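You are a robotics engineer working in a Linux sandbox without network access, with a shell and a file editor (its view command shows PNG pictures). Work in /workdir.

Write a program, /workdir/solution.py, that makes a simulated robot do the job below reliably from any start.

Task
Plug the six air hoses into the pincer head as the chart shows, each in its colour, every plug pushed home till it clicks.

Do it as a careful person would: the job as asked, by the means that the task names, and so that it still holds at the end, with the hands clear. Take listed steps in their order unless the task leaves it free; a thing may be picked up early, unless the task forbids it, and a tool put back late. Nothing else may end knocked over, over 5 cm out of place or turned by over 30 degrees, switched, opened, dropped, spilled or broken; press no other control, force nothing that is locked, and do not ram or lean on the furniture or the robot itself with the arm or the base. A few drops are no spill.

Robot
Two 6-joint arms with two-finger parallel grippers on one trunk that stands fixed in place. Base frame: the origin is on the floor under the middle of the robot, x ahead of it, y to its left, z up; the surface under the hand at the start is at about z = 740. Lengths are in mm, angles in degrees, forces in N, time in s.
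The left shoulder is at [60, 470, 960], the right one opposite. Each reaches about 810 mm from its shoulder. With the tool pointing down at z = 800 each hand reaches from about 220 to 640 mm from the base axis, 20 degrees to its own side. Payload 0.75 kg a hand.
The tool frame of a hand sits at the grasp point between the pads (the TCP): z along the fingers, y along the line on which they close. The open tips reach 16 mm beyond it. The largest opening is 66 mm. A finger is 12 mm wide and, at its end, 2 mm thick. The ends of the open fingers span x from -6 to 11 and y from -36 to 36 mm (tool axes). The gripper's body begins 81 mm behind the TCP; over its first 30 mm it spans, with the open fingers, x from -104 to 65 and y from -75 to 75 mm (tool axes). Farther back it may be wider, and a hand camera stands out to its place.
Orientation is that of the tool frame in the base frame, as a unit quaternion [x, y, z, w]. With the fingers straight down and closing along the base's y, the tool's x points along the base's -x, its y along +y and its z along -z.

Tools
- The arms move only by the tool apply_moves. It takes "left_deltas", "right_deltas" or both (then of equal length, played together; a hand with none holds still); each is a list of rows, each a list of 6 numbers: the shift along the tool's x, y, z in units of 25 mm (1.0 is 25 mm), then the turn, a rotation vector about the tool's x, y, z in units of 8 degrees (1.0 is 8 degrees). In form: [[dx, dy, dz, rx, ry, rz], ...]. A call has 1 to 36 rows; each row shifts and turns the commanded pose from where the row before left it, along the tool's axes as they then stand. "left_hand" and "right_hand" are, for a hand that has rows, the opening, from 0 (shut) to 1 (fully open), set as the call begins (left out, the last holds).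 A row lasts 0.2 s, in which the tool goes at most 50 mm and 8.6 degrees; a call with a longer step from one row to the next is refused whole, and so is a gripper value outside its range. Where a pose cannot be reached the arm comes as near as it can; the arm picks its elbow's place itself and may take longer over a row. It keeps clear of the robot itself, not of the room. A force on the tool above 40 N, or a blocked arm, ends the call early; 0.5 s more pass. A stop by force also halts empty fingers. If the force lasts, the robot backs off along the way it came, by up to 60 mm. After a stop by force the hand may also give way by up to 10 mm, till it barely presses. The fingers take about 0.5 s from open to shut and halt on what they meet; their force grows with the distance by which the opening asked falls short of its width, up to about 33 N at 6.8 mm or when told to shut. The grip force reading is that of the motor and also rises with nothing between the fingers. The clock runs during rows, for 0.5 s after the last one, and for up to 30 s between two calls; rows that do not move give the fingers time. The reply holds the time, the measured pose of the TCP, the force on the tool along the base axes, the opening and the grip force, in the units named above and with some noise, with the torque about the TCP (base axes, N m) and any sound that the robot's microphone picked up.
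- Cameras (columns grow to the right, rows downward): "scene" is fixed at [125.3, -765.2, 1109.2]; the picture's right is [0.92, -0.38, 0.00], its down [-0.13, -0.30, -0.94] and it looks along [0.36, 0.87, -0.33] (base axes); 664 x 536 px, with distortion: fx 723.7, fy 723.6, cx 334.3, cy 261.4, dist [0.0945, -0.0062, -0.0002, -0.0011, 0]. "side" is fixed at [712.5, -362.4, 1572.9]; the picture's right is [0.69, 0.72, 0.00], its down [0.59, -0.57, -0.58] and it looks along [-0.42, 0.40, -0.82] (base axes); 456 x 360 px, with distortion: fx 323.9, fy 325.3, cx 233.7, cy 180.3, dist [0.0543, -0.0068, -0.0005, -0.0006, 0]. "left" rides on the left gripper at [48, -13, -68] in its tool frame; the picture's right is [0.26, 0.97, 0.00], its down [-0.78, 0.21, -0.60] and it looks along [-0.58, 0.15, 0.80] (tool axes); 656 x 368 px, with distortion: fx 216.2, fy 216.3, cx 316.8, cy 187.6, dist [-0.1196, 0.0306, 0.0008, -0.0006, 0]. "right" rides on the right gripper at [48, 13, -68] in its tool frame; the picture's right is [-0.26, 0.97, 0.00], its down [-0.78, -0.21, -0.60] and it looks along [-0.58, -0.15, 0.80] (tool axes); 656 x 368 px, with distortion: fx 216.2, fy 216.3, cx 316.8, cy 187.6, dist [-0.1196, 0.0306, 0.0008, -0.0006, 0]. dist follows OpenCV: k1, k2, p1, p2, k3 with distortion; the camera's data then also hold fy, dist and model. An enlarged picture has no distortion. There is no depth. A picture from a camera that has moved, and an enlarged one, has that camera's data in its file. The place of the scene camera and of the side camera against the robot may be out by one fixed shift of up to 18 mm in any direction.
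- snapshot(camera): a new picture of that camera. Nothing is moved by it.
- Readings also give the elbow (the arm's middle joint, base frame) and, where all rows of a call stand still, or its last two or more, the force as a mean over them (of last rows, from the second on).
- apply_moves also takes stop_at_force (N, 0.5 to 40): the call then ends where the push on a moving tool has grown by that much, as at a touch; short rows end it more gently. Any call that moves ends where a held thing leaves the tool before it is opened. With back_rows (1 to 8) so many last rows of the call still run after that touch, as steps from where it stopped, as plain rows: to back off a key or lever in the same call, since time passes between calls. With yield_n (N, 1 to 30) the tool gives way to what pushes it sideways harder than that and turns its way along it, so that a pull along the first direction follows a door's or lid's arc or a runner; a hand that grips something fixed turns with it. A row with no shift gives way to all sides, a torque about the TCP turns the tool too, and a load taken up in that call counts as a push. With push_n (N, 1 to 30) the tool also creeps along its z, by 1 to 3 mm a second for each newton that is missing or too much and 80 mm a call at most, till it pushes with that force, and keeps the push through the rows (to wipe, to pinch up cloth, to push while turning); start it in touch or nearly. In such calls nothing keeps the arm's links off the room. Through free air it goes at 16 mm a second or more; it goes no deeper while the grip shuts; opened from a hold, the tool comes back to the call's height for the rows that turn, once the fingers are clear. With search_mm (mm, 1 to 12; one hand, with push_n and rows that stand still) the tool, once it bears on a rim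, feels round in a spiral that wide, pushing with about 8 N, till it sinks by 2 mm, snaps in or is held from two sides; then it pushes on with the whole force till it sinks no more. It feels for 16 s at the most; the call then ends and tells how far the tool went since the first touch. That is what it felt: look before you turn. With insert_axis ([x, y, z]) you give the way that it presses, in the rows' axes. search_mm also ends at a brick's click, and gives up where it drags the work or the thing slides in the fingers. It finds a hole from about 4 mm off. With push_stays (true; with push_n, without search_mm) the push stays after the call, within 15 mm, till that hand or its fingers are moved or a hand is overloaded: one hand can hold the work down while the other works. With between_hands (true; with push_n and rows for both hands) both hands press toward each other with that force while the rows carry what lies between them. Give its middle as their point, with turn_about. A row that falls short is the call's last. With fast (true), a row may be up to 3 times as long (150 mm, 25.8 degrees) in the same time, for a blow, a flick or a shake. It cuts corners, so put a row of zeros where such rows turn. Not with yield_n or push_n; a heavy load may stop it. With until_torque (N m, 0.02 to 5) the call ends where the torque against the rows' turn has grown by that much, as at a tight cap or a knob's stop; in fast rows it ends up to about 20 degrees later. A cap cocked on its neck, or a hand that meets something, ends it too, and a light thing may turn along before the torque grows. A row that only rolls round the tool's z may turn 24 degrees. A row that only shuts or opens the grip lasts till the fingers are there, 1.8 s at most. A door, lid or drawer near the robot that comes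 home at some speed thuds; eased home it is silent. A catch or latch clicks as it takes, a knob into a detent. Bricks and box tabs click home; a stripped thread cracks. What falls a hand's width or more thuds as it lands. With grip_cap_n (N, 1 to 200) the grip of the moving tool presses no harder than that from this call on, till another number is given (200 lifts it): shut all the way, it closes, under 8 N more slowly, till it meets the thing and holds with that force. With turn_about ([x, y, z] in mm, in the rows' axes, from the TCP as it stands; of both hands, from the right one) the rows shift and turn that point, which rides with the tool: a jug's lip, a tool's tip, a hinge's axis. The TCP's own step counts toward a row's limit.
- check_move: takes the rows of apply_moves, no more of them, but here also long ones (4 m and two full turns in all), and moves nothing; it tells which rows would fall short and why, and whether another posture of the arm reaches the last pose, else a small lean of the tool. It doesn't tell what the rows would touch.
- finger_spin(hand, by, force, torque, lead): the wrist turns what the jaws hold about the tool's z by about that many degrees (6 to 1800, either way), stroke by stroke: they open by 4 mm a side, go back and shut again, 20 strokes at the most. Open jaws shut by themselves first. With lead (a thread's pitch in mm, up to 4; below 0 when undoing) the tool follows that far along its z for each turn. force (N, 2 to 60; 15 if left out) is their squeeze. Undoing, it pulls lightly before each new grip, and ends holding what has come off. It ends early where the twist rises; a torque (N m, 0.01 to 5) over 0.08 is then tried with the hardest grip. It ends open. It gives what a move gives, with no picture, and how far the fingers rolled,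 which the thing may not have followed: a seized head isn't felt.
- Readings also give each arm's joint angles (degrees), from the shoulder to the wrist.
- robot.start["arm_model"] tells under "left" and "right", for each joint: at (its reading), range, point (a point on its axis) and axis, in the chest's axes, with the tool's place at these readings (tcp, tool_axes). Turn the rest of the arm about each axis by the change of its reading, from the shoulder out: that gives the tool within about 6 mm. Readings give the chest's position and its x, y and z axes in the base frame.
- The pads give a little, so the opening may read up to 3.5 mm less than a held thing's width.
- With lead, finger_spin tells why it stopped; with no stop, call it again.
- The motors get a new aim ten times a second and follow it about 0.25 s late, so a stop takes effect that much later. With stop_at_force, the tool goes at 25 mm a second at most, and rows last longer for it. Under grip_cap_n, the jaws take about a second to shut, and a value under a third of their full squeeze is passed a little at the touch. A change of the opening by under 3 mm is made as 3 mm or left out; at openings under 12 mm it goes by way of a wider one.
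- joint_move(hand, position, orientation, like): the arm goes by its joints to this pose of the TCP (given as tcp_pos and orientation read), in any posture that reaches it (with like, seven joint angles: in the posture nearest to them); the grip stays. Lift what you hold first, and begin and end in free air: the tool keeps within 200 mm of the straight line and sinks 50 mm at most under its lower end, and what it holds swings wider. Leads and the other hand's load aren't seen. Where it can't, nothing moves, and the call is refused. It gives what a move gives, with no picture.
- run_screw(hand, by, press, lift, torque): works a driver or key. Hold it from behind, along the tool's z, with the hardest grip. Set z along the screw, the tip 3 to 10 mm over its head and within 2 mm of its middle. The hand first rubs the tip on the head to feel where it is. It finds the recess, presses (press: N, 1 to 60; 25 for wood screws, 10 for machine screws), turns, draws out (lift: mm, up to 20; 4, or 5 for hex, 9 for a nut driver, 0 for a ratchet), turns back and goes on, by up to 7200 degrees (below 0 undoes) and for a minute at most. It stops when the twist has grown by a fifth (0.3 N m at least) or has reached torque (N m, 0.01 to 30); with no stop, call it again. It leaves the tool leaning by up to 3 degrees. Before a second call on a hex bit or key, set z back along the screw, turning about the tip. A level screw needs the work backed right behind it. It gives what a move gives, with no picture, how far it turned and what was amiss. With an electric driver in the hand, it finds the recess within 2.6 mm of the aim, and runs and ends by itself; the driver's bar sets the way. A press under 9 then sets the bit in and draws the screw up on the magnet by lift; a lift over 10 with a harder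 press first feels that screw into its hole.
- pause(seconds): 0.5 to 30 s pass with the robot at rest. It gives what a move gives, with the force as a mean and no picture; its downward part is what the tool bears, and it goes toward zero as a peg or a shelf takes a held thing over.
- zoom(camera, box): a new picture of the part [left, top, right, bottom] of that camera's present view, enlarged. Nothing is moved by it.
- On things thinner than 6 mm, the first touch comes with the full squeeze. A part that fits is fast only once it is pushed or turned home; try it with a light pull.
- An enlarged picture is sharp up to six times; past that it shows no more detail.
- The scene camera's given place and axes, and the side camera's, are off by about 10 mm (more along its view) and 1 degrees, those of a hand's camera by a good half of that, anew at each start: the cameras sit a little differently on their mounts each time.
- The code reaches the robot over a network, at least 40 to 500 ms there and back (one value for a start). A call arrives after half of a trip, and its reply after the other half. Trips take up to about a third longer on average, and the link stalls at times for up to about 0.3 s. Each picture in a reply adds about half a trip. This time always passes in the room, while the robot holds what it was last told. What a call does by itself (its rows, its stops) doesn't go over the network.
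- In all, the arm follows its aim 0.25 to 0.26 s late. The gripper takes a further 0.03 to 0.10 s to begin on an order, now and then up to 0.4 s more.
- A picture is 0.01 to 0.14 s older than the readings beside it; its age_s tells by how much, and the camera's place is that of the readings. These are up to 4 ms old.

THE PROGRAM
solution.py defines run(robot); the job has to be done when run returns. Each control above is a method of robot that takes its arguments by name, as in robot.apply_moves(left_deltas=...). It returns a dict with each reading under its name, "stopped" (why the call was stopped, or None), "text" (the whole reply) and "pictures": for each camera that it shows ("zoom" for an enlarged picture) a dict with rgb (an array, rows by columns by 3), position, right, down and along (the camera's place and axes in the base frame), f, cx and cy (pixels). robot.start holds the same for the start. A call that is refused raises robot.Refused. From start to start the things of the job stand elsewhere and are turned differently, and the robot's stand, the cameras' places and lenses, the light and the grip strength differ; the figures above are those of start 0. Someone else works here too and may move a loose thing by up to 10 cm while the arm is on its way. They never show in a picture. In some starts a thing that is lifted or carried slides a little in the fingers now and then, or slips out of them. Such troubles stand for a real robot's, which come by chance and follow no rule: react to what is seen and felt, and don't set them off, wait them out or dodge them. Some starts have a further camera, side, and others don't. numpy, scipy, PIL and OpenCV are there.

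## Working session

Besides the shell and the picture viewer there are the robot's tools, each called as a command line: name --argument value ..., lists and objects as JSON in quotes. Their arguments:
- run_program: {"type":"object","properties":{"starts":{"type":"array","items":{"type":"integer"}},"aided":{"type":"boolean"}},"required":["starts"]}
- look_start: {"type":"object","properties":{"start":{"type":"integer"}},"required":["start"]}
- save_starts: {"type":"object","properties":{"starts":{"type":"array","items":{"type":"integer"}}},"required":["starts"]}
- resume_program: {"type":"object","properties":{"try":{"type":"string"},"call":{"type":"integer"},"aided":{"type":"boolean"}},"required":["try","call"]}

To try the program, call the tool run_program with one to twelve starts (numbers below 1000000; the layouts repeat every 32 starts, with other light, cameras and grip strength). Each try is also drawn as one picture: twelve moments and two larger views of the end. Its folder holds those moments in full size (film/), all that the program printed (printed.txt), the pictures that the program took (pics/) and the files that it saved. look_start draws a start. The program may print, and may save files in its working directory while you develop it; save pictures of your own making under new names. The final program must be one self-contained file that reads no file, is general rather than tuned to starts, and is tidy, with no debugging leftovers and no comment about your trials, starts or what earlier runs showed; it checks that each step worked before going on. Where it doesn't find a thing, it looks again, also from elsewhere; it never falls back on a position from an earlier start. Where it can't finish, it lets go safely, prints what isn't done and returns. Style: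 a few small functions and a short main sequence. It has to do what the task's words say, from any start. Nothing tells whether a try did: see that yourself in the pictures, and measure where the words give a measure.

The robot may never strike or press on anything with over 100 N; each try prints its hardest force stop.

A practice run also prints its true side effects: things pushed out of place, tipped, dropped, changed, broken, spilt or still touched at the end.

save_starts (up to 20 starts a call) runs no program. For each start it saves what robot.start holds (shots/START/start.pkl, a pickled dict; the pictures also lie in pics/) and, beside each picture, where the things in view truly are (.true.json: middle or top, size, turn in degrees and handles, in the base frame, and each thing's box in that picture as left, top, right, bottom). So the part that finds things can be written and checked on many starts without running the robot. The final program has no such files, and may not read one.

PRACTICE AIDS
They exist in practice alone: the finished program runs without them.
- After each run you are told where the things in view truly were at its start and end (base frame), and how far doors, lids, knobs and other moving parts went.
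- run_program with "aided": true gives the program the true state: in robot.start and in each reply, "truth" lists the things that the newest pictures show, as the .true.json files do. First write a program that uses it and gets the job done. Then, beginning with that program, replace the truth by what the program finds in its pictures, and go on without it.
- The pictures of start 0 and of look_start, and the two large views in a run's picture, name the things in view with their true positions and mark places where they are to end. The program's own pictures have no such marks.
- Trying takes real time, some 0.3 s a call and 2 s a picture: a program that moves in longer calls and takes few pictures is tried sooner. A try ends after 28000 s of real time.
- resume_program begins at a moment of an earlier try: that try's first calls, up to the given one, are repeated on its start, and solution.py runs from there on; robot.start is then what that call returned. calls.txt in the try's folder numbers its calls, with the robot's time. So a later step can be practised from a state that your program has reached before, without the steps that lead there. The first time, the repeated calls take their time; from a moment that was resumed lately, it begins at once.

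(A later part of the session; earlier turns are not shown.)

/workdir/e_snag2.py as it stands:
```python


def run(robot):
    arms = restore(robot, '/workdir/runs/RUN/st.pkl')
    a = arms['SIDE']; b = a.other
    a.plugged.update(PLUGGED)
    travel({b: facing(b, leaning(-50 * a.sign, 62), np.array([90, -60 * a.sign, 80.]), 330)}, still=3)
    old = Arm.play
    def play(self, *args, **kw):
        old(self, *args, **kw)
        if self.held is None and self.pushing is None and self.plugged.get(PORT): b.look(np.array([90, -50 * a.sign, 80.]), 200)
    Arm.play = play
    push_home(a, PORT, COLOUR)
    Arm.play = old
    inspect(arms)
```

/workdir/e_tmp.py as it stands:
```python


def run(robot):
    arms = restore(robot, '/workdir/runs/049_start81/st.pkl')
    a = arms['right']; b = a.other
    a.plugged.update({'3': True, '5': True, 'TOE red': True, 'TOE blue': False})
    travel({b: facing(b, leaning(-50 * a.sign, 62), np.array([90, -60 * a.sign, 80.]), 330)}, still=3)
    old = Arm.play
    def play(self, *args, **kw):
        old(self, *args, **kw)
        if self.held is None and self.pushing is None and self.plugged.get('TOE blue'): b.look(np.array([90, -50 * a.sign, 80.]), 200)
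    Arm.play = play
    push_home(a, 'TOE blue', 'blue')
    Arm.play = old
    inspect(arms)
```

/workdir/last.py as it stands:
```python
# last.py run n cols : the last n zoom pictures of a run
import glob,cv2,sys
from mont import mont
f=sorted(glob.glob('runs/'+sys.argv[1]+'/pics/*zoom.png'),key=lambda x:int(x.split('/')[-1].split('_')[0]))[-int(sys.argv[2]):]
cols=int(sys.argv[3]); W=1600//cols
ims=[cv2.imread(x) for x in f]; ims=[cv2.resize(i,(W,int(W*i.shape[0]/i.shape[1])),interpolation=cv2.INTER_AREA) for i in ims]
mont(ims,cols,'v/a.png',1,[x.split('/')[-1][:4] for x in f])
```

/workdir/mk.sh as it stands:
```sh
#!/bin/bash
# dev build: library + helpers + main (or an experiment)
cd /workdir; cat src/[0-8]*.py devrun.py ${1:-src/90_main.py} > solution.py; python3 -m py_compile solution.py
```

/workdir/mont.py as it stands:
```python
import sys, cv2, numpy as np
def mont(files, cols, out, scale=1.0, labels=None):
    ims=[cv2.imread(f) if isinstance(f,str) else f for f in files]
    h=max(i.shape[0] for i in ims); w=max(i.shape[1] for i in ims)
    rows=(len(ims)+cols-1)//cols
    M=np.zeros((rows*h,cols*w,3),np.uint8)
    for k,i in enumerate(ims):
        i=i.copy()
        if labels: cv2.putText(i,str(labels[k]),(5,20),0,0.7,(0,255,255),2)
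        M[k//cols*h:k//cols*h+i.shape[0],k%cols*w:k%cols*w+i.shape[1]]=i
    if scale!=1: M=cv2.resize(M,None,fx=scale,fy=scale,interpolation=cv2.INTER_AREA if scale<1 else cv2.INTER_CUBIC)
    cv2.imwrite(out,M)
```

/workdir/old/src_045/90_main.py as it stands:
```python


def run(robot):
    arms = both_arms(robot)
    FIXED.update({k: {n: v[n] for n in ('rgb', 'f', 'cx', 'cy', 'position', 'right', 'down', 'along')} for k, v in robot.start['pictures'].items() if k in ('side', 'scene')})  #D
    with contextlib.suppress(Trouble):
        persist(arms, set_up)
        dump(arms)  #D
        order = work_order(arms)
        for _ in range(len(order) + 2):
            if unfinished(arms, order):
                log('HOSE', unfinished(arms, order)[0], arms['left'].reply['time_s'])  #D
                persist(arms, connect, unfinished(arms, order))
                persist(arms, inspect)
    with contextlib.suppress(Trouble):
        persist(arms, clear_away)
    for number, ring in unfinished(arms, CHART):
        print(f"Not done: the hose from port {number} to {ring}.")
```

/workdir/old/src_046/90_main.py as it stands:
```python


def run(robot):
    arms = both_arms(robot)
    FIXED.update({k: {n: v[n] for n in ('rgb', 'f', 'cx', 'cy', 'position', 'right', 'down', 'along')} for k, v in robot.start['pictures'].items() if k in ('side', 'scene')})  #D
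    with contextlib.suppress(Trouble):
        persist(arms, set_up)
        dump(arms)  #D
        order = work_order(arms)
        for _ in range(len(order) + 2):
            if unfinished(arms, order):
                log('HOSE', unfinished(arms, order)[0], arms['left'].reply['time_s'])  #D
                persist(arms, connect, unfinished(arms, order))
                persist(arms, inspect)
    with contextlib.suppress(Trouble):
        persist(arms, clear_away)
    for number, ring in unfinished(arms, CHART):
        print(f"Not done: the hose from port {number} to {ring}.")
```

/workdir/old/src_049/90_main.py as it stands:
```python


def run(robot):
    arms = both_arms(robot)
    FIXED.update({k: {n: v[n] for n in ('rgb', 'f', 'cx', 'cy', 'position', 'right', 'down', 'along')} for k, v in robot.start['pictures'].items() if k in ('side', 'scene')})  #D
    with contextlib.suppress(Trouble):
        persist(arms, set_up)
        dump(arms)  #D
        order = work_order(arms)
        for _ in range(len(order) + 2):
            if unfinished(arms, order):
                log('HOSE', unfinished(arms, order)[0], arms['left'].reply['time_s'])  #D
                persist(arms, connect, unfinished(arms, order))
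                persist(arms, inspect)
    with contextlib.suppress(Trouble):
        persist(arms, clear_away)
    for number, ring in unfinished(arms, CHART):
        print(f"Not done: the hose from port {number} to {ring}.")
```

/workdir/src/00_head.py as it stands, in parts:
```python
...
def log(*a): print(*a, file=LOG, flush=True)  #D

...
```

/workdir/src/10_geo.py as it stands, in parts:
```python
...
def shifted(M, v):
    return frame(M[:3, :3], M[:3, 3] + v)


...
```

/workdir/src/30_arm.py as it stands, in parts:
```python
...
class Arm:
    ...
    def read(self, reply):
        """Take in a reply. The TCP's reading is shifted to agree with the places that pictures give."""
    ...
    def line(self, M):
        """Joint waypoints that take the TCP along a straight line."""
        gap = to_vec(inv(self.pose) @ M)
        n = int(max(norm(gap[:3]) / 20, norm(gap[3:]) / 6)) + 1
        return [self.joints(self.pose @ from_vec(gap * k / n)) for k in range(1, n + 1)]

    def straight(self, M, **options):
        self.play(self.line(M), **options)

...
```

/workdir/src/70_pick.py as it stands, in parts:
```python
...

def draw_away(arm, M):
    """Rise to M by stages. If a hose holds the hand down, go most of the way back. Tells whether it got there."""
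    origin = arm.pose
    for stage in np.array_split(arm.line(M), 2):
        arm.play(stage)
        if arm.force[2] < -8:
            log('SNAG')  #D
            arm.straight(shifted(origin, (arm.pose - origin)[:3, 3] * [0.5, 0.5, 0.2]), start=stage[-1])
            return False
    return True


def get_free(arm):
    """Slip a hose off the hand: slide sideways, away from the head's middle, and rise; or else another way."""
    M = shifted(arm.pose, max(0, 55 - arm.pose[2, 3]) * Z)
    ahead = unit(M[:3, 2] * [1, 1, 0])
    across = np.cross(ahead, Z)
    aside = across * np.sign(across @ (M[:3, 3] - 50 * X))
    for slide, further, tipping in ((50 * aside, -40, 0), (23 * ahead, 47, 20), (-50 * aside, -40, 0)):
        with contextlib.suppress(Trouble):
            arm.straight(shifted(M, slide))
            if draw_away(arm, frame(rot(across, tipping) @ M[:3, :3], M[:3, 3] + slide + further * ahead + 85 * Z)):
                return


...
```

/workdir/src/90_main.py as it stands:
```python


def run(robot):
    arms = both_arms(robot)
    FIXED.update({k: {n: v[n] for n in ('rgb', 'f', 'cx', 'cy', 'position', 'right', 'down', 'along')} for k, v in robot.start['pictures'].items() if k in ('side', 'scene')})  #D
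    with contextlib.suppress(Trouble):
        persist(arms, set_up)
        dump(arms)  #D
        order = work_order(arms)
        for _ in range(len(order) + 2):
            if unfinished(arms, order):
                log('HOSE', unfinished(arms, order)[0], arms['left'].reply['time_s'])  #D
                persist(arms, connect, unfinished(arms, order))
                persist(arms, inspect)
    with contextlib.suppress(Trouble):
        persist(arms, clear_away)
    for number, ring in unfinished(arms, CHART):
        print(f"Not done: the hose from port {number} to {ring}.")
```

```bash
cd /workdir && tail -32 runs/053_start81/log.txt | sed 's/ \+/ /g' | cut -c1-140; python3 last.py 053_start81 8 4
```

```text
 r 631.9 p [ 108.5 -126.6 70.4] e [-1.8 -3.4 6.3] F [-6.5 -1.8 1.9] q [ 19 38 87 63 47 -104] w 21.6 
 r 635.5 p [135. -9.1 61. ] e [ 3.9 -4.1 -3.1] F [-8.8 -4.6 0.8] q [ 30 52 60 52 46 -81] w 21.6 
 r 637.5 p [134. -3.5 60.9] e [2.9 1.5 4.8] F [ 0.2 -0.1 2.8] q [ 30 52 60 52 45 -81] w 21.6 
 r 639.6 p [131.4 -4.2 57.2] e [0.3 0.8 1.1] F [2.2 0.3 2.1] q [ 30 52 61 53 45 -83] w 21.6 
 r 641.2 p [131. -4.1 56.8] e [-0.4 0.1 -0.4] F [-1.4 -1.4 2.8] q [ 30 52 61 53 45 -83] w 2.3 
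 r 642.8 p [131.1 -3.4 55.8] e [0. 1.6 6.7] F [-3.1 -2.3 6.1] q [ 30 52 61 54 45 -83] w 2.3 
contact [ 0. 1.6 -0.3]
 r 644.2 p [131.6 -3.6 53.6] e [ 6.6 4.5 18.1] F [ 1.7 0.9 12.2] q [ 30 53 61 54 45 -83] w 2.3 
 press 8 sunk 2.1 [0. 0. 0.] 0
 r 645.7 p [130. -4.6 47.3] e [11.8 5.4 28.2] F [-2.5 -2.4 16.9] q [ 30 53 61 54 45 -84] w 2.3 heard: snap
 press 14 sunk 8.5 [-0.3 0.1 0. ] 0
 r 647.1 p [131.9 -2.3 49.4] e [0.8 1.1 2.1] F [-5.6 -4.2 9.1] q [ 30 53 61 55 45 -84] w 2.3 
 press 0 sunk 6.4 [0. 0. 0.] 0
 r 648.5 p [130.8 -4.3 40.1] e [-1.1 -2. -9.3] F [-1.5 -1.3 3.3] q [ 30 54 61 54 44 -84] w 28.3 
 r 649.9 p [119.9 -29. 63.3] e [ -6.3 1.6 -18.9] F [ 9.9 5.2 -3.9] q [ 29 48 68 54 46 -85] w 28.3 
 r 651.5 p [113.6 -47.5 62.6] e [ -9.7 0.7 -47.6] F [ 28. 16.5 -19.6] q [ 27 46 70 52 49 -84] w 28.3 
SNAG
 r 653.1 p [125.4 -29.1 60.2] e [ 3.2 -3.2 15.6] F [-4.4 -2.7 1.9] q [ 28 48 69 57 44 -89] w 28.3 
 r 654.8 p [171.4 -34.4 60.6] e [-3.1 4.2 0.4] F [-10.5 -4.7 1.9] q [ 26 57 50 50 52 -81] w 28.3 
 r 656.4 p [167.8 -59.5 97. ] e [ -1. 1. -14.4] F [10.9 4.2 -3.5] q [ 24 51 56 50 54 -81] w 28.3 
 r 658.0 p [168.3 -77.4 143.6] e [ 1.4 0.4 -1.6] F [ 6. 2.6 -2.3] q [ 22 46 56 48 58 -78] w 28.3 
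HOME TOE blue
 l 666.4 p [ 35.8 340.9 147.1] e [-14.2 -19.1 -2.9] F [-6.9 0.3 0.1] q [12 17 97 31 63 80] w 65.5 
 r 666.4 p [ 60.2 -337.1 154.4] e [10.2 22.9 4.4] F [ 7.2 -0.3 -1. ] q [-6 21 95 44 75 52] w 66.0 
 l 668.4 p [ 50.6 357.3 152. ] e [ 0.6 -2.7 2. ] F [ 0.9 -0.3 2.3] q [ 4 20 98 47 67 73] w 65.5 
 r 668.4 p [ 50.5 -359. 154.9] e [0.5 1. 4.9] F [ 7. -0.7 -1.6] q [-9 20 97 44 76 64] w 66.0 
 l 671.9 p [ 59.6 165.8 232.7] e [-0.4 5.8 -7.3] F [-8.1 4.2 -1.9] q [ 27 27 69 40 68 107] w 65.5 
inspect 2.4 4.0 *0.7 2.7 *0.8 3.0 3.1 *0.8 2.9 2.6 *0.8 2.5
 l 675.5 p [ 49.9 355.5 147.2] e [-0.1 -4.5 -2.8] F [ 7.7 -0.6 -1.4] q [ 4 21 97 47 68 74] w 65.5 
 r 678.9 p [ 58.5 -164.5 243.3] e [-1.5 -4.5 3.3] F [-6.9 -2.5 -1.3] q [17 18 81 41 71 96] w 66.0 
inspect 2.4 1.9 *0.8 2.1 *0.9 2.2 2.0 *0.8 2.3 2.2 *0.8 2.2
 r 682.5 p [ 53.6 -357.5 152.6] e [3.6 2.5 2.6] F [0.7 0.3 2.1] q [-8 20 96 43 75 64] w 66.0 
```

View /workdir/v/a.png

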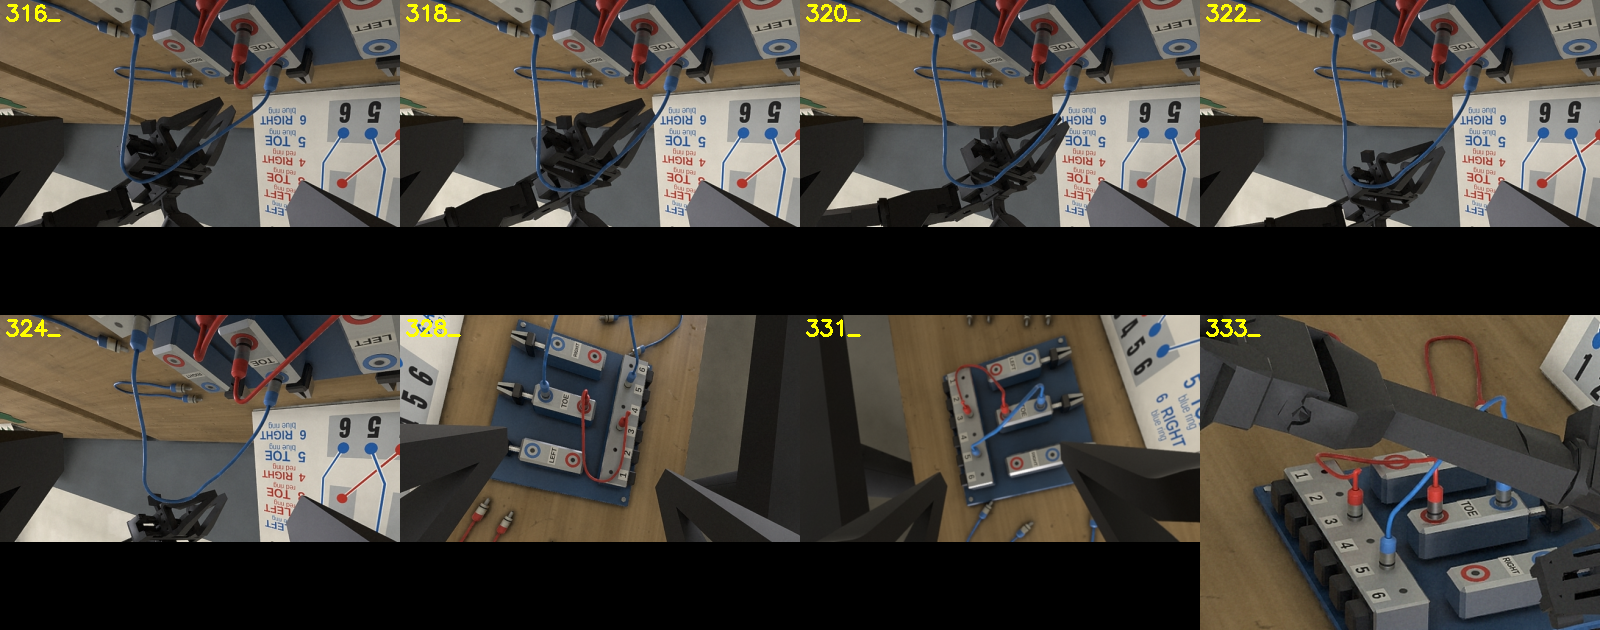

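```bash
cd /workdir && python3 - <<'EOF'
p='src/70_pick.py'
s=open(p).read()
a=s.index('def draw_away'); b=s.index('def get_free')
s=s[:a]+'''def draw_away(arm, M):
    """Rise to M by stages. If a hose holds the hand down, go most of the way back. Tells whether it got there."""
    origin, aim = arm.pose, arm.q
    for stage in np.array_split(arm.line(M), 3):
        arm.play(stage, start=aim)
        aim = stage[-1]
        if arm.force[2] < -8:
            log('SNAG')  #D
            arm.straight(shifted(origin, (arm.pose - origin)[:3, 3] * [0.5, 0.5, 0.2]), start=aim)
            return False
    return True


'''+s[b:]
open(p,'w').write(s)
EOF
./mk.sh e_tmp.py; sed -n 283,288p runs/046_start61/log.txt | cut -c1-100; grep -n " 631.2 s\| 62[0-9].[0-9] s" runs/046_start61/calls.txt; sed -n 808,813p runs/043_start2/log.txt | cut -c1-100; grep -n " 154[0-9].[0-9] s" runs/043_start2/calls.txt
```

```text
   r 623.0 p [  -0.3 -113.9   92.4] e [ -2.1  -0.2 -12.9] F [ 6.   4.2 -2.8] q [ 34  31  94  61  44 
HOME 5
   r 631.2 p [  44.3 -360.2  148. ] e [-5.7 -0.2 -2. ] F [ 0.5  0.4 -3.7] q [  2  19 101  48  67  71
PORT TOE blue left -70 21 631.2
   l 639.0 p [ 90.8 121.7  63.1] e [ 1.6  4.1 -1. ] F [-4.8  2.5  2.4] q [  22   34   96   70   36 -
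   l 642.7 p [132.8   7.   62.5] e [ 2.5  2.2 -1.6] F [-8.1  5.5  1.9] q [ 32  49  66  51  36 -74] w
250:250 621.0 s apply_moves
251:251 623.0 s apply_moves
252:252 631.2 s apply_moves
route left 20 lift 55.0 52.0 0.0
   l 1546.5 p [ 52.  355.9 154.5] e [ 2.  -4.1  4.5] F [ 5.6 -1.7 -1.3] q [ 13   6 119  52  58  73] 
   l 1547.3 p [ 51.9 356.  154.5] e [ 1.9 -4.   4.5] F [ 5.  -1.7 -1.5] q [ 13   6 119  52  58  73] 
PORT RIGHT red right 90 15 1547.3
   r 1555.5 p [  69.7 -224.5   64.5] e [ 2.7 -4.4  0.4] F [-1.5 -0.4  2.6] q [   0   20  122   61   
   r 1556.4 p [  69.5 -224.4   64.2] e [ 2.5 -4.3  0.1] F [-2.   0.1  2.1] q [   0   20  122   61   
645:645 1546.5 s apply_moves
646:646 1547.3 s apply_moves
```

resume_program --try "049_start81" --call 255

```text
start 81: the program ran to its end; ended at 685 s after 36 calls; force stops 0; side effects: none; picture: runs/054_start81/film.png
truly, at the start (base frame, mm): blue air hose middle [337.0, 259.0, 743.0]; blue hose plug middle [332.0, 158.0, 747.0], turned 10.0 degrees; blue hose plug middle [375.0, 165.0, 747.0], turned 11.0 degrees; red air hose middle [521.0, 307.0, 743.0]; red hose plug middle [474.0, 218.0, 747.0], turned -15.0 degrees; red hose plug middle [516.0, 206.0, 747.0], turned 164.0 degrees; red air hose middle [644.0, 253.0, 743.0]; red hose plug middle [592.0, 167.0, 747.0], turned -18.0 degrees; red hose plug middle [634.0, 153.0, 747.0], turned 161.0 degrees; red air hose middle [407.0, -363.0, 746.0]; red hose plug middle [357.0, -272.0, 747.0], turned -160.0 degrees; red hose plug middle [393.0, -266.0, 747.0], turned -159.0 degrees; blue air hose middle [468.0, -367.0, 744.0]; blue hose plug middle [456.0, -268.0, 747.0], turned 175.0 degrees; blue hose plug middle [498.0, -270.0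, 747.0], turned 176.0 degrees; blue air hose middle [617.0, -369.0, 743.0]
truly, at the end (base frame, mm): blue air hose middle [515.0, -100.0, 880.0]; blue hose plug middle [570.0, -50.0, 791.0], turned 102.0 degrees; blue hose plug middle [438.0, -110.0, 791.0], turned 144.0 degrees; red air hose middle [521.0, 307.0, 743.0]; red hose plug middle [474.0, 218.0, 747.0], turned -15.0 degrees; red hose plug middle [516.0, 206.0, 747.0], turned 164.0 degrees; red air hose middle [644.0, 253.0, 743.0]; red hose plug middle [592.0, 167.0, 747.0], turned -18.0 degrees; red hose plug middle [634.0, 153.0, 747.0], turned 161.0 degrees; red air hose middle [466.0, 10.0, 807.0]; red hose plug middle [505.0, -50.0, 791.0], turned 81.0 degrees; red hose plug middle [438.0, -30.0, 791.0], turned -34.0 degrees; blue air hose middle [388.0, -308.0, 743.0]; blue hose plug middle [425.0, -215.0, 747.0], turned 133.0 degrees; blue hose plug middle [494.0, -269.0, 747.0], turned -58.0 degrees; blue air hose middle [617.0, -369.0, 743.0]
```

```bash
cd /workdir && grep -A14 "press 0" runs/054_start81/log.txt | sed 's/ \+/ /g' | cut -c1-140; grep inspect runs/054_start81/log.txt
```

```text
 press 0 sunk 7.4 [0. 0. 0.] 0
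 r 650.2 p [130.7 -4.2 40.7] e [-1.6 -1.3 -7.9] F [ 0.9 -0.1 2.9] q [ 30 54 61 55 44 -85] w 27.6 
 r 651.4 p [122.1 -18.9 49.8] e [ -5.5 2.9 -18.9] F [ 8.5 5.6 -4.2] q [ 29 50 66 54 45 -85] w 27.6 
 r 652.8 p [114.4 -32.8 69.8] e [-10. 6.7 -26.9] F [ 9.2 7.4 -8.3] q [ 28 46 69 53 47 -85] w 27.6 
SNAG
 r 654.8 p [119.9 -21.4 43.4] e [-2.7 -2.9 -3.1] F [-5.6 -4.2 2.1] q [ 29 50 68 56 44 -87] w 27.6 
 r 656.4 p [163.3 -25.5 53.2] e [-5.9 4.2 -1.8] F [-9.1 -4. 2.1] q [ 27 58 50 49 52 -80] w 27.6 
 r 657.8 p [164.8 -41. 73.6] e [ 1.8 2. -14.3] F [10.5 5.3 -3.7] q [ 25 55 52 48 54 -78] w 27.6 
 r 659.2 p [164.5 -59.3 110.8] e [ 1.7 1.1 -11.9] F [11.9 4.4 -2.7] q [ 24 50 54 48 57 -77] w 27.6 
 r 660.4 p [164.8 -67.8 128.3] e [ 2.2 1.3 -11.7] F [11.8 4.8 -1.5] q [ 23 48 55 47 58 -77] w 27.6 
HOME TOE blue
 l 668.9 p [ 35.7 340.4 148.8] e [-14.3 -19.6 -1.2] F [-3.6 -0.1 0.9] q [12 17 97 31 64 80] w 65.5 
 r 668.9 p [ 60. -336.7 150.6] e [10. 23.3 0.6] F [ 7.4 -0.9 -1.4] q [-6 21 95 44 75 53] w 65.5 
 l 670.9 p [ 52.4 357.5 151. ] e [ 2.4 -2.5 1. ] F [ 0.8 -0.7 2.3] q [ 4 20 97 47 67 73] w 65.5 
 r 670.9 p [ 51.8 -358.4 153.3] e [1.8 1.6 3.3] F [ 7. -0.8 -1.9] q [-9 20 96 44 76 64] w 65.5 
inspect 2.2 3.5 *0.7 2.5 *0.8 3.0 2.9 *0.7 3.1 2.5 *0.9 2.6
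inspect 2.1 2.0 *0.8 2.2 *0.8 2.2 2.1 *0.8 2.4 2.3 *0.9 2.4
```

```bash
cd /workdir && sed "s/RUN/046_start61/; s/SIDE/left/; s/PLUGGED/{'3': True, '5': True, 'TOE red': True, 'TOE blue': False}/; s/PORT/'TOE blue'/g; s/COLOUR/'blue'/" e_snag2.py > e_tmp.py && ./mk.sh e_tmp.py
```

```text
(no output)
```

resume_program --try "046_start61" --call 252

```text
start 61: the program ran to its end; ended at 703 s after 29 calls; force stops 0; side effects: none; picture: runs/055_start61/film.png
truly, at the start (base frame, mm): blue air hose middle [333.0, 392.0, 743.0]; blue hose plug middle [330.0, 290.0, 747.0], turned 11.0 degrees; blue hose plug middle [373.0, 299.0, 747.0], turned 12.0 degrees; red air hose middle [524.0, 369.0, 743.0]; red hose plug middle [469.0, 285.0, 747.0], turned -20.0 degrees; red hose plug middle [510.0, 269.0, 747.0], turned 159.0 degrees; red air hose middle [646.0, 379.0, 743.0]; red hose plug middle [640.0, 278.0, 747.0], turned 10.0 degrees; red hose plug middle [684.0, 286.0, 747.0], turned -171.0 degrees; red air hose middle [340.0, -259.0, 743.0]; red hose plug middle [350.0, -158.0, 747.0], turned 160.0 degrees; red hose plug middle [392.0, -172.0, 747.0], turned 161.0 degrees; blue air hose middle [457.0, -309.0, 743.0]; blue hose plug middle [439.0, -210.0, 747.0], turned 167.0 degrees; blue hose plug middle [483.0, -212.0, 747.0], turned -2.0 degrees; blue air hose middle [590.0, -314.0, 743.0]
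truly, at the end (base frame, mm): blue air hose middle [333.0, 392.0, 743.0]; blue hose plug middle [330.0, 290.0, 747.0], turned 11.0 degrees; blue hose plug middle [373.0, 299.0, 747.0], turned 12.0 degrees; red air hose middle [524.0, 369.0, 743.0]; red hose plug middle [469.0, 285.0, 747.0], turned -20.0 degrees; red hose plug middle [510.0, 269.0, 747.0], turned 159.0 degrees; red air hose middle [646.0, 379.0, 743.0]; red hose plug middle [640.0, 278.0, 747.0], turned 10.0 degrees; red hose plug middle [684.0, 286.0, 747.0], turned -171.0 degrees; red air hose middle [484.0, 86.0, 883.0]; red hose plug middle [438.0, 70.0, 791.0], turned 40.0 degrees; blue air hose middle [480.0, 55.0, 844.0]; blue hose plug middle [438.0, -10.0, 792.0], turned 58.0 degrees; blue air hose middle [590.0, -314.0, 743.0]; blue hose plug middle [557.0, -219.0, 747.0], turned 176.0 degrees; blue hose plug middle [601.0, -214.0, 747.0], turned 7.0 degrees
```

```bash
cd /workdir; grep -v "^route" runs/055_start61/log.txt | sed 's/ \+/ /g' | cut -c1-140 | tail -42;  python3 last.py 055_start61 12 4
```

```text
 r 639.2 p [ -49.2 -154.7 149.8] e [ 18.4 -30.2 3.3] F [ 0.4 3.8 -1. ] q [ 55 10 128 -141 26 157] w 65.9 
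 r 641.7 p [ -65.3 -128.5 151.6] e [ 2.3 -3.9 5.1] F [-4. -2.9 1.1] q [ 53 10 127 -165 19 167] w 65.9 
PORT TOE blue left -80 16 641.7
 l 649.5 p [110.8 127.8 62.9] e [ 0.5 4.6 -1.2] F [-6. 2.4 2. ] q [ 18 40 84 61 48 -102] w 22.0 
 l 653.3 p [133.4 6.3 63.4] e [ 2.3 1.3 -0.7] F [-8.5 5.6 2.1] q [ 30 53 58 51 47 -80] w 22.0 
 l 655.4 p [134.3 3.7 61. ] e [ 3.2 -1.3 4.9] F [1.7 0.4 2.9] q [ 30 54 58 52 46 -81] w 22.0 
 l 657.5 p [130.2 4.9 53.8] e [-0.9 -0.1 -2.3] F [-4.3 3.2 2.1] q [ 30 54 59 53 46 -82] w 22.0 
 l 659.7 p [130.4 5.1 56. ] e [-0.7 0.1 -0.1] F [ 1.4 -0.4 1.8] q [ 30 54 59 53 46 -82] w 22.0 
 l 661.4 p [129.7 5.1 55.2] e [-0.7 -0. -0.8] F [-2.4 2. 2.4] q [ 30 54 59 53 47 -82] w 2.5 
 l 663.1 p [131.4 4.1 54.2] e [ 0.2 -0.9 5.1] F [-5.3 4.1 5.8] q [ 30 54 59 54 46 -82] w 2.5 
contact [ 0.2 -0.9 -1.9]
 l 664.6 p [131.5 3.8 52.5] e [ 6. -5.1 18.8] F [-3.8 3. 12.4] q [ 30 54 59 54 46 -83] w 2.5 
 press 8 sunk 1.7 [0. 0. 0.] 0
 l 666.1 p [132.3 3.5 52. ] e [11.3 -9.9 34.5] F [-0.1 0.8 18.6] q [ 30 54 59 54 46 -83] w 2.5 
 press 14 sunk 2.2 [-0.1 0.2 0. ] 0
 l 667.7 p [131.1 4.4 47.5] e [ 15.5 -11.9 42.8] F [ 0.7 0.7 21.8] q [ 30 55 59 53 46 -83] w 2.5 heard: snap
 press 19 sunk 6.7 [-0.6 0.5 0. ] 0
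 l 669.2 p [132.4 3.4 49.1] e [ 1.1 -0.7 1.6] F [-3.3 4.7 8. ] q [ 30 55 59 54 45 -83] w 2.5 
 press 0 sunk 5.1 [-0. 0. 0.] 0
 l 672.0 p [131.6 4.5 48.8] e [-0.8 1.2 -0.3] F [-2. 1.4 0.4] q [ 30 55 59 54 46 -83] w 28.4 
 l 673.3 p [123.8 18.7 54.4] e [ -4.7 -3.5 -22.4] F [ 9.2 -5.3 -3.1] q [ 29 52 63 54 47 -84] w 28.4 
 l 674.8 p [120.6 34.4 83.5] e [ -4.9 -5.5 -21.3] F [ 7.5 -5.5 -3.1] q [ 28 47 67 53 48 -84] w 28.4 
 l 676.4 p [119.2 43.6 98.5] e [ -4.8 -5.1 -20.3] F [ 7.8 -4.2 -2.1] q [ 27 44 69 53 49 -84] w 28.4 
HOME TOE blue
 l 685.5 p [ 57.9 326.7 147.4] e [ 7.9 -33.3 -2.6] F [ 6.5 -0.2 -2.6] q [-5 23 94 45 74 49] w 65.9 
 r 685.5 p [ 36.2 -335.6 148. ] e [-13.8 24.4 -2. ] F [-6.4 -1.4 -0.1] q [14 16 97 25 62 82] w 65.9 
 l 687.8 p [ 49.7 359. 152.8] e [-0.3 -1. 2.8] F [ 5.5 0.8 -1.9] q [-9 22 95 44 77 64] w 65.9 
 r 687.8 p [ 51.6 -358.2 151.8] e [1.6 1.8 1.8] F [0.2 0.2 2.4] q [ 3 19 99 47 68 72] w 65.9 
 l 691.4 p [ 59.2 163.9 242.7] e [-0.8 3.9 2.7] F [-6.5 2.4 -1.2] q [17 20 79 41 73 97] w 65.9 
inspect 3.1 3.1 *0.6 0.7 *0.8 2.9 3.6 *0.6 3.2 0.8 *1.0 2.7
 l 695.2 p [ 52.3 356. 151.9] e [ 2.3 -4. 1.9] F [ 0. -0.3 1.6] q [-8 22 95 43 76 65] w 65.9 
 r 698.8 p [ 60.3 -163. 235.6] e [ 0.3 -3. -4.4] F [-7. -3.7 -1.8] q [ 27 26 71 40 67 107] w 65.9 
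inspect 1.5 2.4 *0.8 2.5 *0.7 2.5 0.6 *0.8 2.8 2.5 *0.9 0.9
 r 702.7 p [ 50.8 -356.6 143.8] e [ 0.8 3.4 -6.2] F [ 7. 0.4 -1.5] q [ 3 20 99 47 67 72] w 65.9 
```

View /workdir/v/a.png

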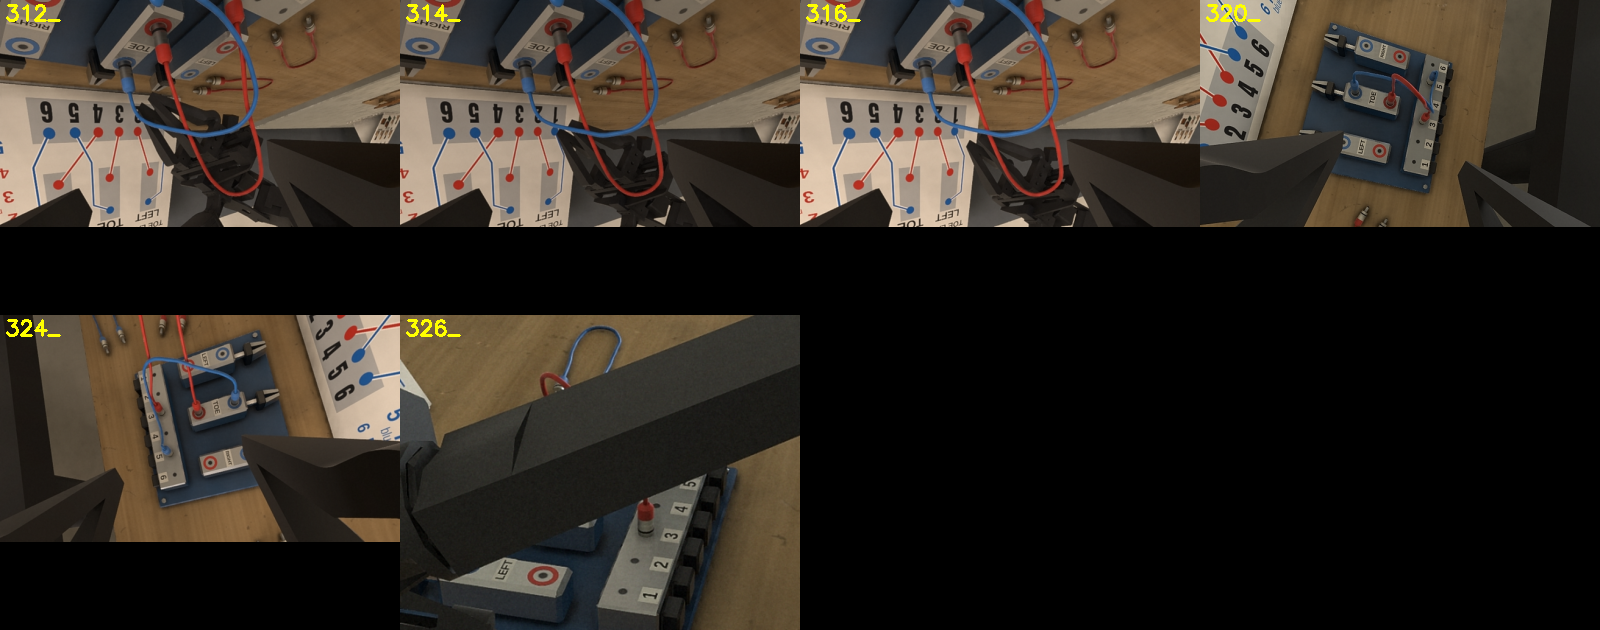

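```bash
cd /workdir && sed "s/RUN/046_start61/; s/SIDE/left/; s/PLUGGED/{'3': True, '5': True, 'TOE red': True, 'TOE blue': False}/; s/PORT/'TOE blue'/g; s/COLOUR/'blue'/" e_snag2.py > e_tmp.py && echo 'lean_over = lambda *a, **k: -70' >> e_tmp.py && ./mk.sh e_tmp.py
```

```text
(no output)
```

resume_program --try "046_start61" --call 252

```text
start 61: the program ran to its end; ended at 708 s after 38 calls; force stops 0; side effects: none; picture: runs/056_start61/film.png
truly, at the start (base frame, mm): blue air hose middle [333.0, 392.0, 743.0]; blue hose plug middle [330.0, 290.0, 747.0], turned 11.0 degrees; blue hose plug middle [373.0, 299.0, 747.0], turned 12.0 degrees; red air hose middle [524.0, 369.0, 743.0]; red hose plug middle [469.0, 285.0, 747.0], turned -20.0 degrees; red hose plug middle [510.0, 269.0, 747.0], turned 159.0 degrees; red air hose middle [646.0, 379.0, 743.0]; red hose plug middle [640.0, 278.0, 747.0], turned 10.0 degrees; red hose plug middle [684.0, 286.0, 747.0], turned -171.0 degrees; red air hose middle [340.0, -259.0, 743.0]; red hose plug middle [350.0, -158.0, 747.0], turned 160.0 degrees; red hose plug middle [392.0, -172.0, 747.0], turned 161.0 degrees; blue air hose middle [457.0, -309.0, 743.0]; blue hose plug middle [439.0, -210.0, 747.0], turned 167.0 degrees; blue hose plug middle [483.0, -212.0, 747.0], turned -2.0 degrees; blue air hose middle [590.0, -314.0, 743.0]
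truly, at the end (base frame, mm): blue air hose middle [333.0, 392.0, 743.0]; blue hose plug middle [330.0, 290.0, 747.0], turned 11.0 degrees; blue hose plug middle [373.0, 299.0, 747.0], turned 12.0 degrees; red air hose middle [524.0, 369.0, 743.0]; red hose plug middle [469.0, 285.0, 747.0], turned -20.0 degrees; red hose plug middle [510.0, 269.0, 747.0], turned 159.0 degrees; red air hose middle [646.0, 379.0, 743.0]; red hose plug middle [640.0, 278.0, 747.0], turned 10.0 degrees; red hose plug middle [684.0, 286.0, 747.0], turned -171.0 degrees; red air hose middle [478.0, 85.0, 884.0]; red hose plug middle [438.0, 70.0, 791.0], turned 40.0 degrees; blue air hose middle [480.0, 54.0, 845.0]; blue hose plug middle [438.0, -10.0, 792.0], turned 58.0 degrees; blue air hose middle [590.0, -314.0, 743.0]; blue hose plug middle [557.0, -219.0, 747.0], turned 176.0 degrees; blue hose plug middle [601.0, -214.0, 747.0], turned 7.0 degrees
```

```bash
cd /workdir; grep -v "^route" runs/056_start61/log.txt | sed 's/ \+/ /g' | cut -c1-140 | tail -32;  python3 last.py 056_start61 12 4
```

```text
 l 659.1 p [130.1 4.2 55.6] e [-0.6 -0.8 -0.1] F [0.3 0.3 2.7] q [ 32 50 68 54 34 -77] w 2.5 
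 l 660.8 p [129.9 3.7 54.6] e [-0.4 -1.1 5.5] F [-4.2 2.7 5.8] q [ 32 50 67 55 35 -78] w 2.5 
contact [-0.4 -1.1 -1.5]
 l 662.4 p [130. 3.7 52.6] e [ 6.8 -4.3 18.3] F [-3.4 2.7 12.5] q [ 32 50 67 55 35 -78] w 2.5 
 press 8 sunk 2.0 [0. 0. 0.] 0
 l 663.9 p [130.8 3.6 52. ] e [13.2 -7.7 33.8] F [ 1.2 0.3 17.9] q [ 32 50 67 55 35 -78] w 2.5 
 press 14 sunk 2.6 [-0.1 0. 0. ] 0
 l 665.4 p [128.5 4.2 47.6] e [18. -8.1 42.1] F [ 2.1 0. 21. ] q [ 32 51 67 55 35 -78] w 2.5 heard: snap
 press 19 sunk 7.0 [-0.6 0.1 0. ] 0
 l 666.9 p [130.3 3.4 49.3] e [ 0.5 -0.3 1.7] F [-6.7 5.9 8.3] q [ 32 51 67 55 35 -78] w 2.5 
 press 0 sunk 5.3 [ 0. -0. 0.] 0
 l 669.2 p [130.1 4.3 49.2] e [-0.2 0.8 -0.1] F [-3.4 2.1 0.3] q [ 32 51 67 55 35 -78] w 27.4 
 l 670.5 p [118.1 18.5 52.7] e [ -6. -2.6 -24.6] F [ 8. -5.4 -3.7] q [ 31 47 72 56 36 -79] w 27.7 
 l 672.3 p [111.8 34.4 80.1] e [ -6.3 -3.4 -25.2] F [ 7. -4.7 -5. ] q [ 30 42 76 54 37 -79] w 27.7 
 l 673.7 p [103.8 38.3 83.2] e [-11.3 -7.9 -36.2] F [ 8.9 -8. -11. ] q [ 30 41 78 53 38 -79] w 27.7 
SNAG
 l 675.6 p [112.6 22.6 45. ] e [ -4.4 1.3 -11. ] F [-6.1 3.8 3.5] q [ 31 47 75 59 33 -84] w 27.7 
 l 677.4 p [158.3 35.1 55.1] e [-1.5 -4.1 0.1] F [-8.7 3.9 1. ] q [ 27 52 62 52 41 -77] w 27.7 
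 l 679.0 p [153.3 50.9 76.7] e [ -0.2 -0.9 -12.4] F [ 9. -4.6 -3.3] q [ 26 48 66 51 42 -76] w 27.7 
 l 680.6 p [149.4 67.1 110.6] e [ 0.5 -1.5 -12.4] F [ 8.9 -4.6 -2.7] q [ 25 43 68 49 45 -74] w 27.7 
 l 682.0 p [147.3 75.4 128.9] e [ 0.8 -1.5 -11.1] F [ 6.2 -3.4 -1.9] q [ 24 40 69 48 46 -73] w 27.7 
HOME TOE blue
 l 690.9 p [ 59.8 331. 150.1] e [ 9.8 -29. 0.1] F [ 6.1 -0.5 -1.6] q [-5 22 94 44 74 50] w 65.5 
 r 690.9 p [ 36.3 -334.9 148.8] e [-13.7 25.1 -1.2] F [-6.8 -1.5 0.1] q [14 16 97 25 62 82] w 65.9 
 l 693.1 p [ 49.5 359.7 152. ] e [-0.5 -0.3 2. ] F [ 6.3 0.5 -1.9] q [-9 22 95 44 77 64] w 65.5 
 r 693.1 p [ 49.8 -357.5 149.9] e [-0.2 2.5 -0.1] F [-0.8 -0.1 2. ] q [ 3 20 99 47 68 72] w 65.9 
 l 696.7 p [ 57.3 163.6 243.3] e [-2.7 3.6 3.3] F [-6.6 2.1 -1.3] q [17 19 79 41 72 96] w 65.5 
inspect 3.0 2.9 *0.5 1.4 *0.7 2.9 3.3 *0.5 2.9 0.9 *0.8 2.7
 l 700.5 p [ 52.7 355.9 152.6] e [ 2.7 -4.1 2.6] F [ 0.4 -0.3 1.8] q [-8 22 94 43 76 66] w 65.5 
 r 704.1 p [ 58.9 -163. 236.7] e [-1.1 -3. -3.3] F [-7. -3.6 -1.6] q [ 27 25 71 40 67 107] w 65.9 
inspect 2.3 2.4 *0.8 2.6 *0.7 2.5 1.0 *0.8 2.7 2.6 *0.9 0.9
 r 707.9 p [ 51.8 -357. 145.5] e [ 1.8 3. -4.5] F [ 6.5 0.6 -1.3] q [ 3 20 99 47 67 72] w 65.9 
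```

View /workdir/v/a.png

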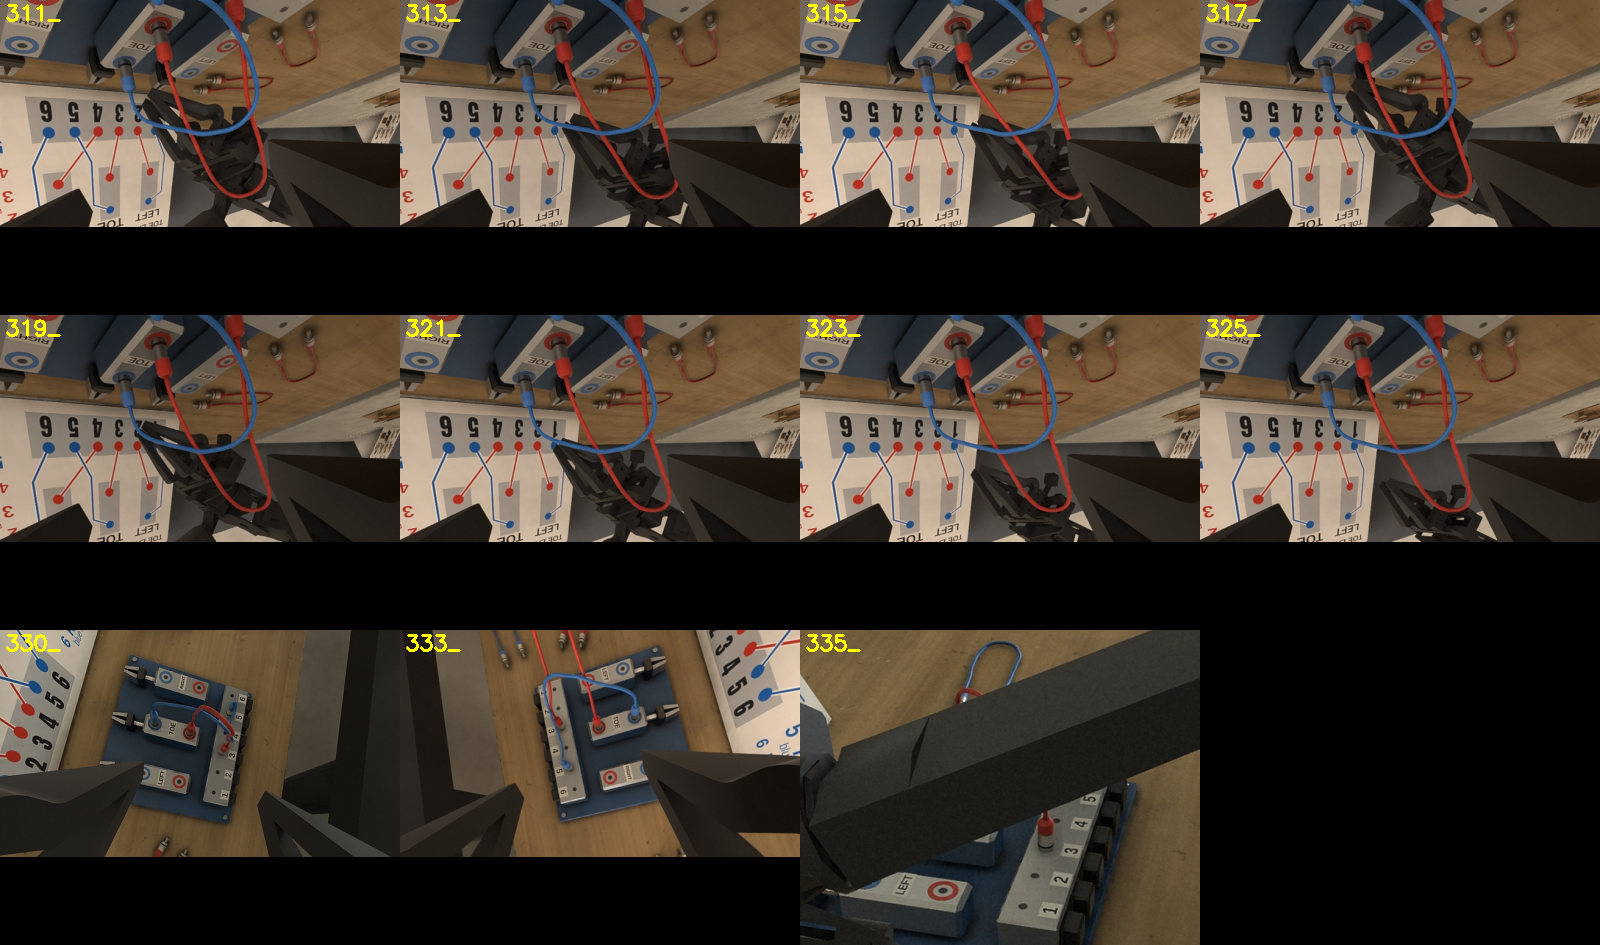

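```bash
cd /workdir && ./mk.sh
```

```text
(no output)
```

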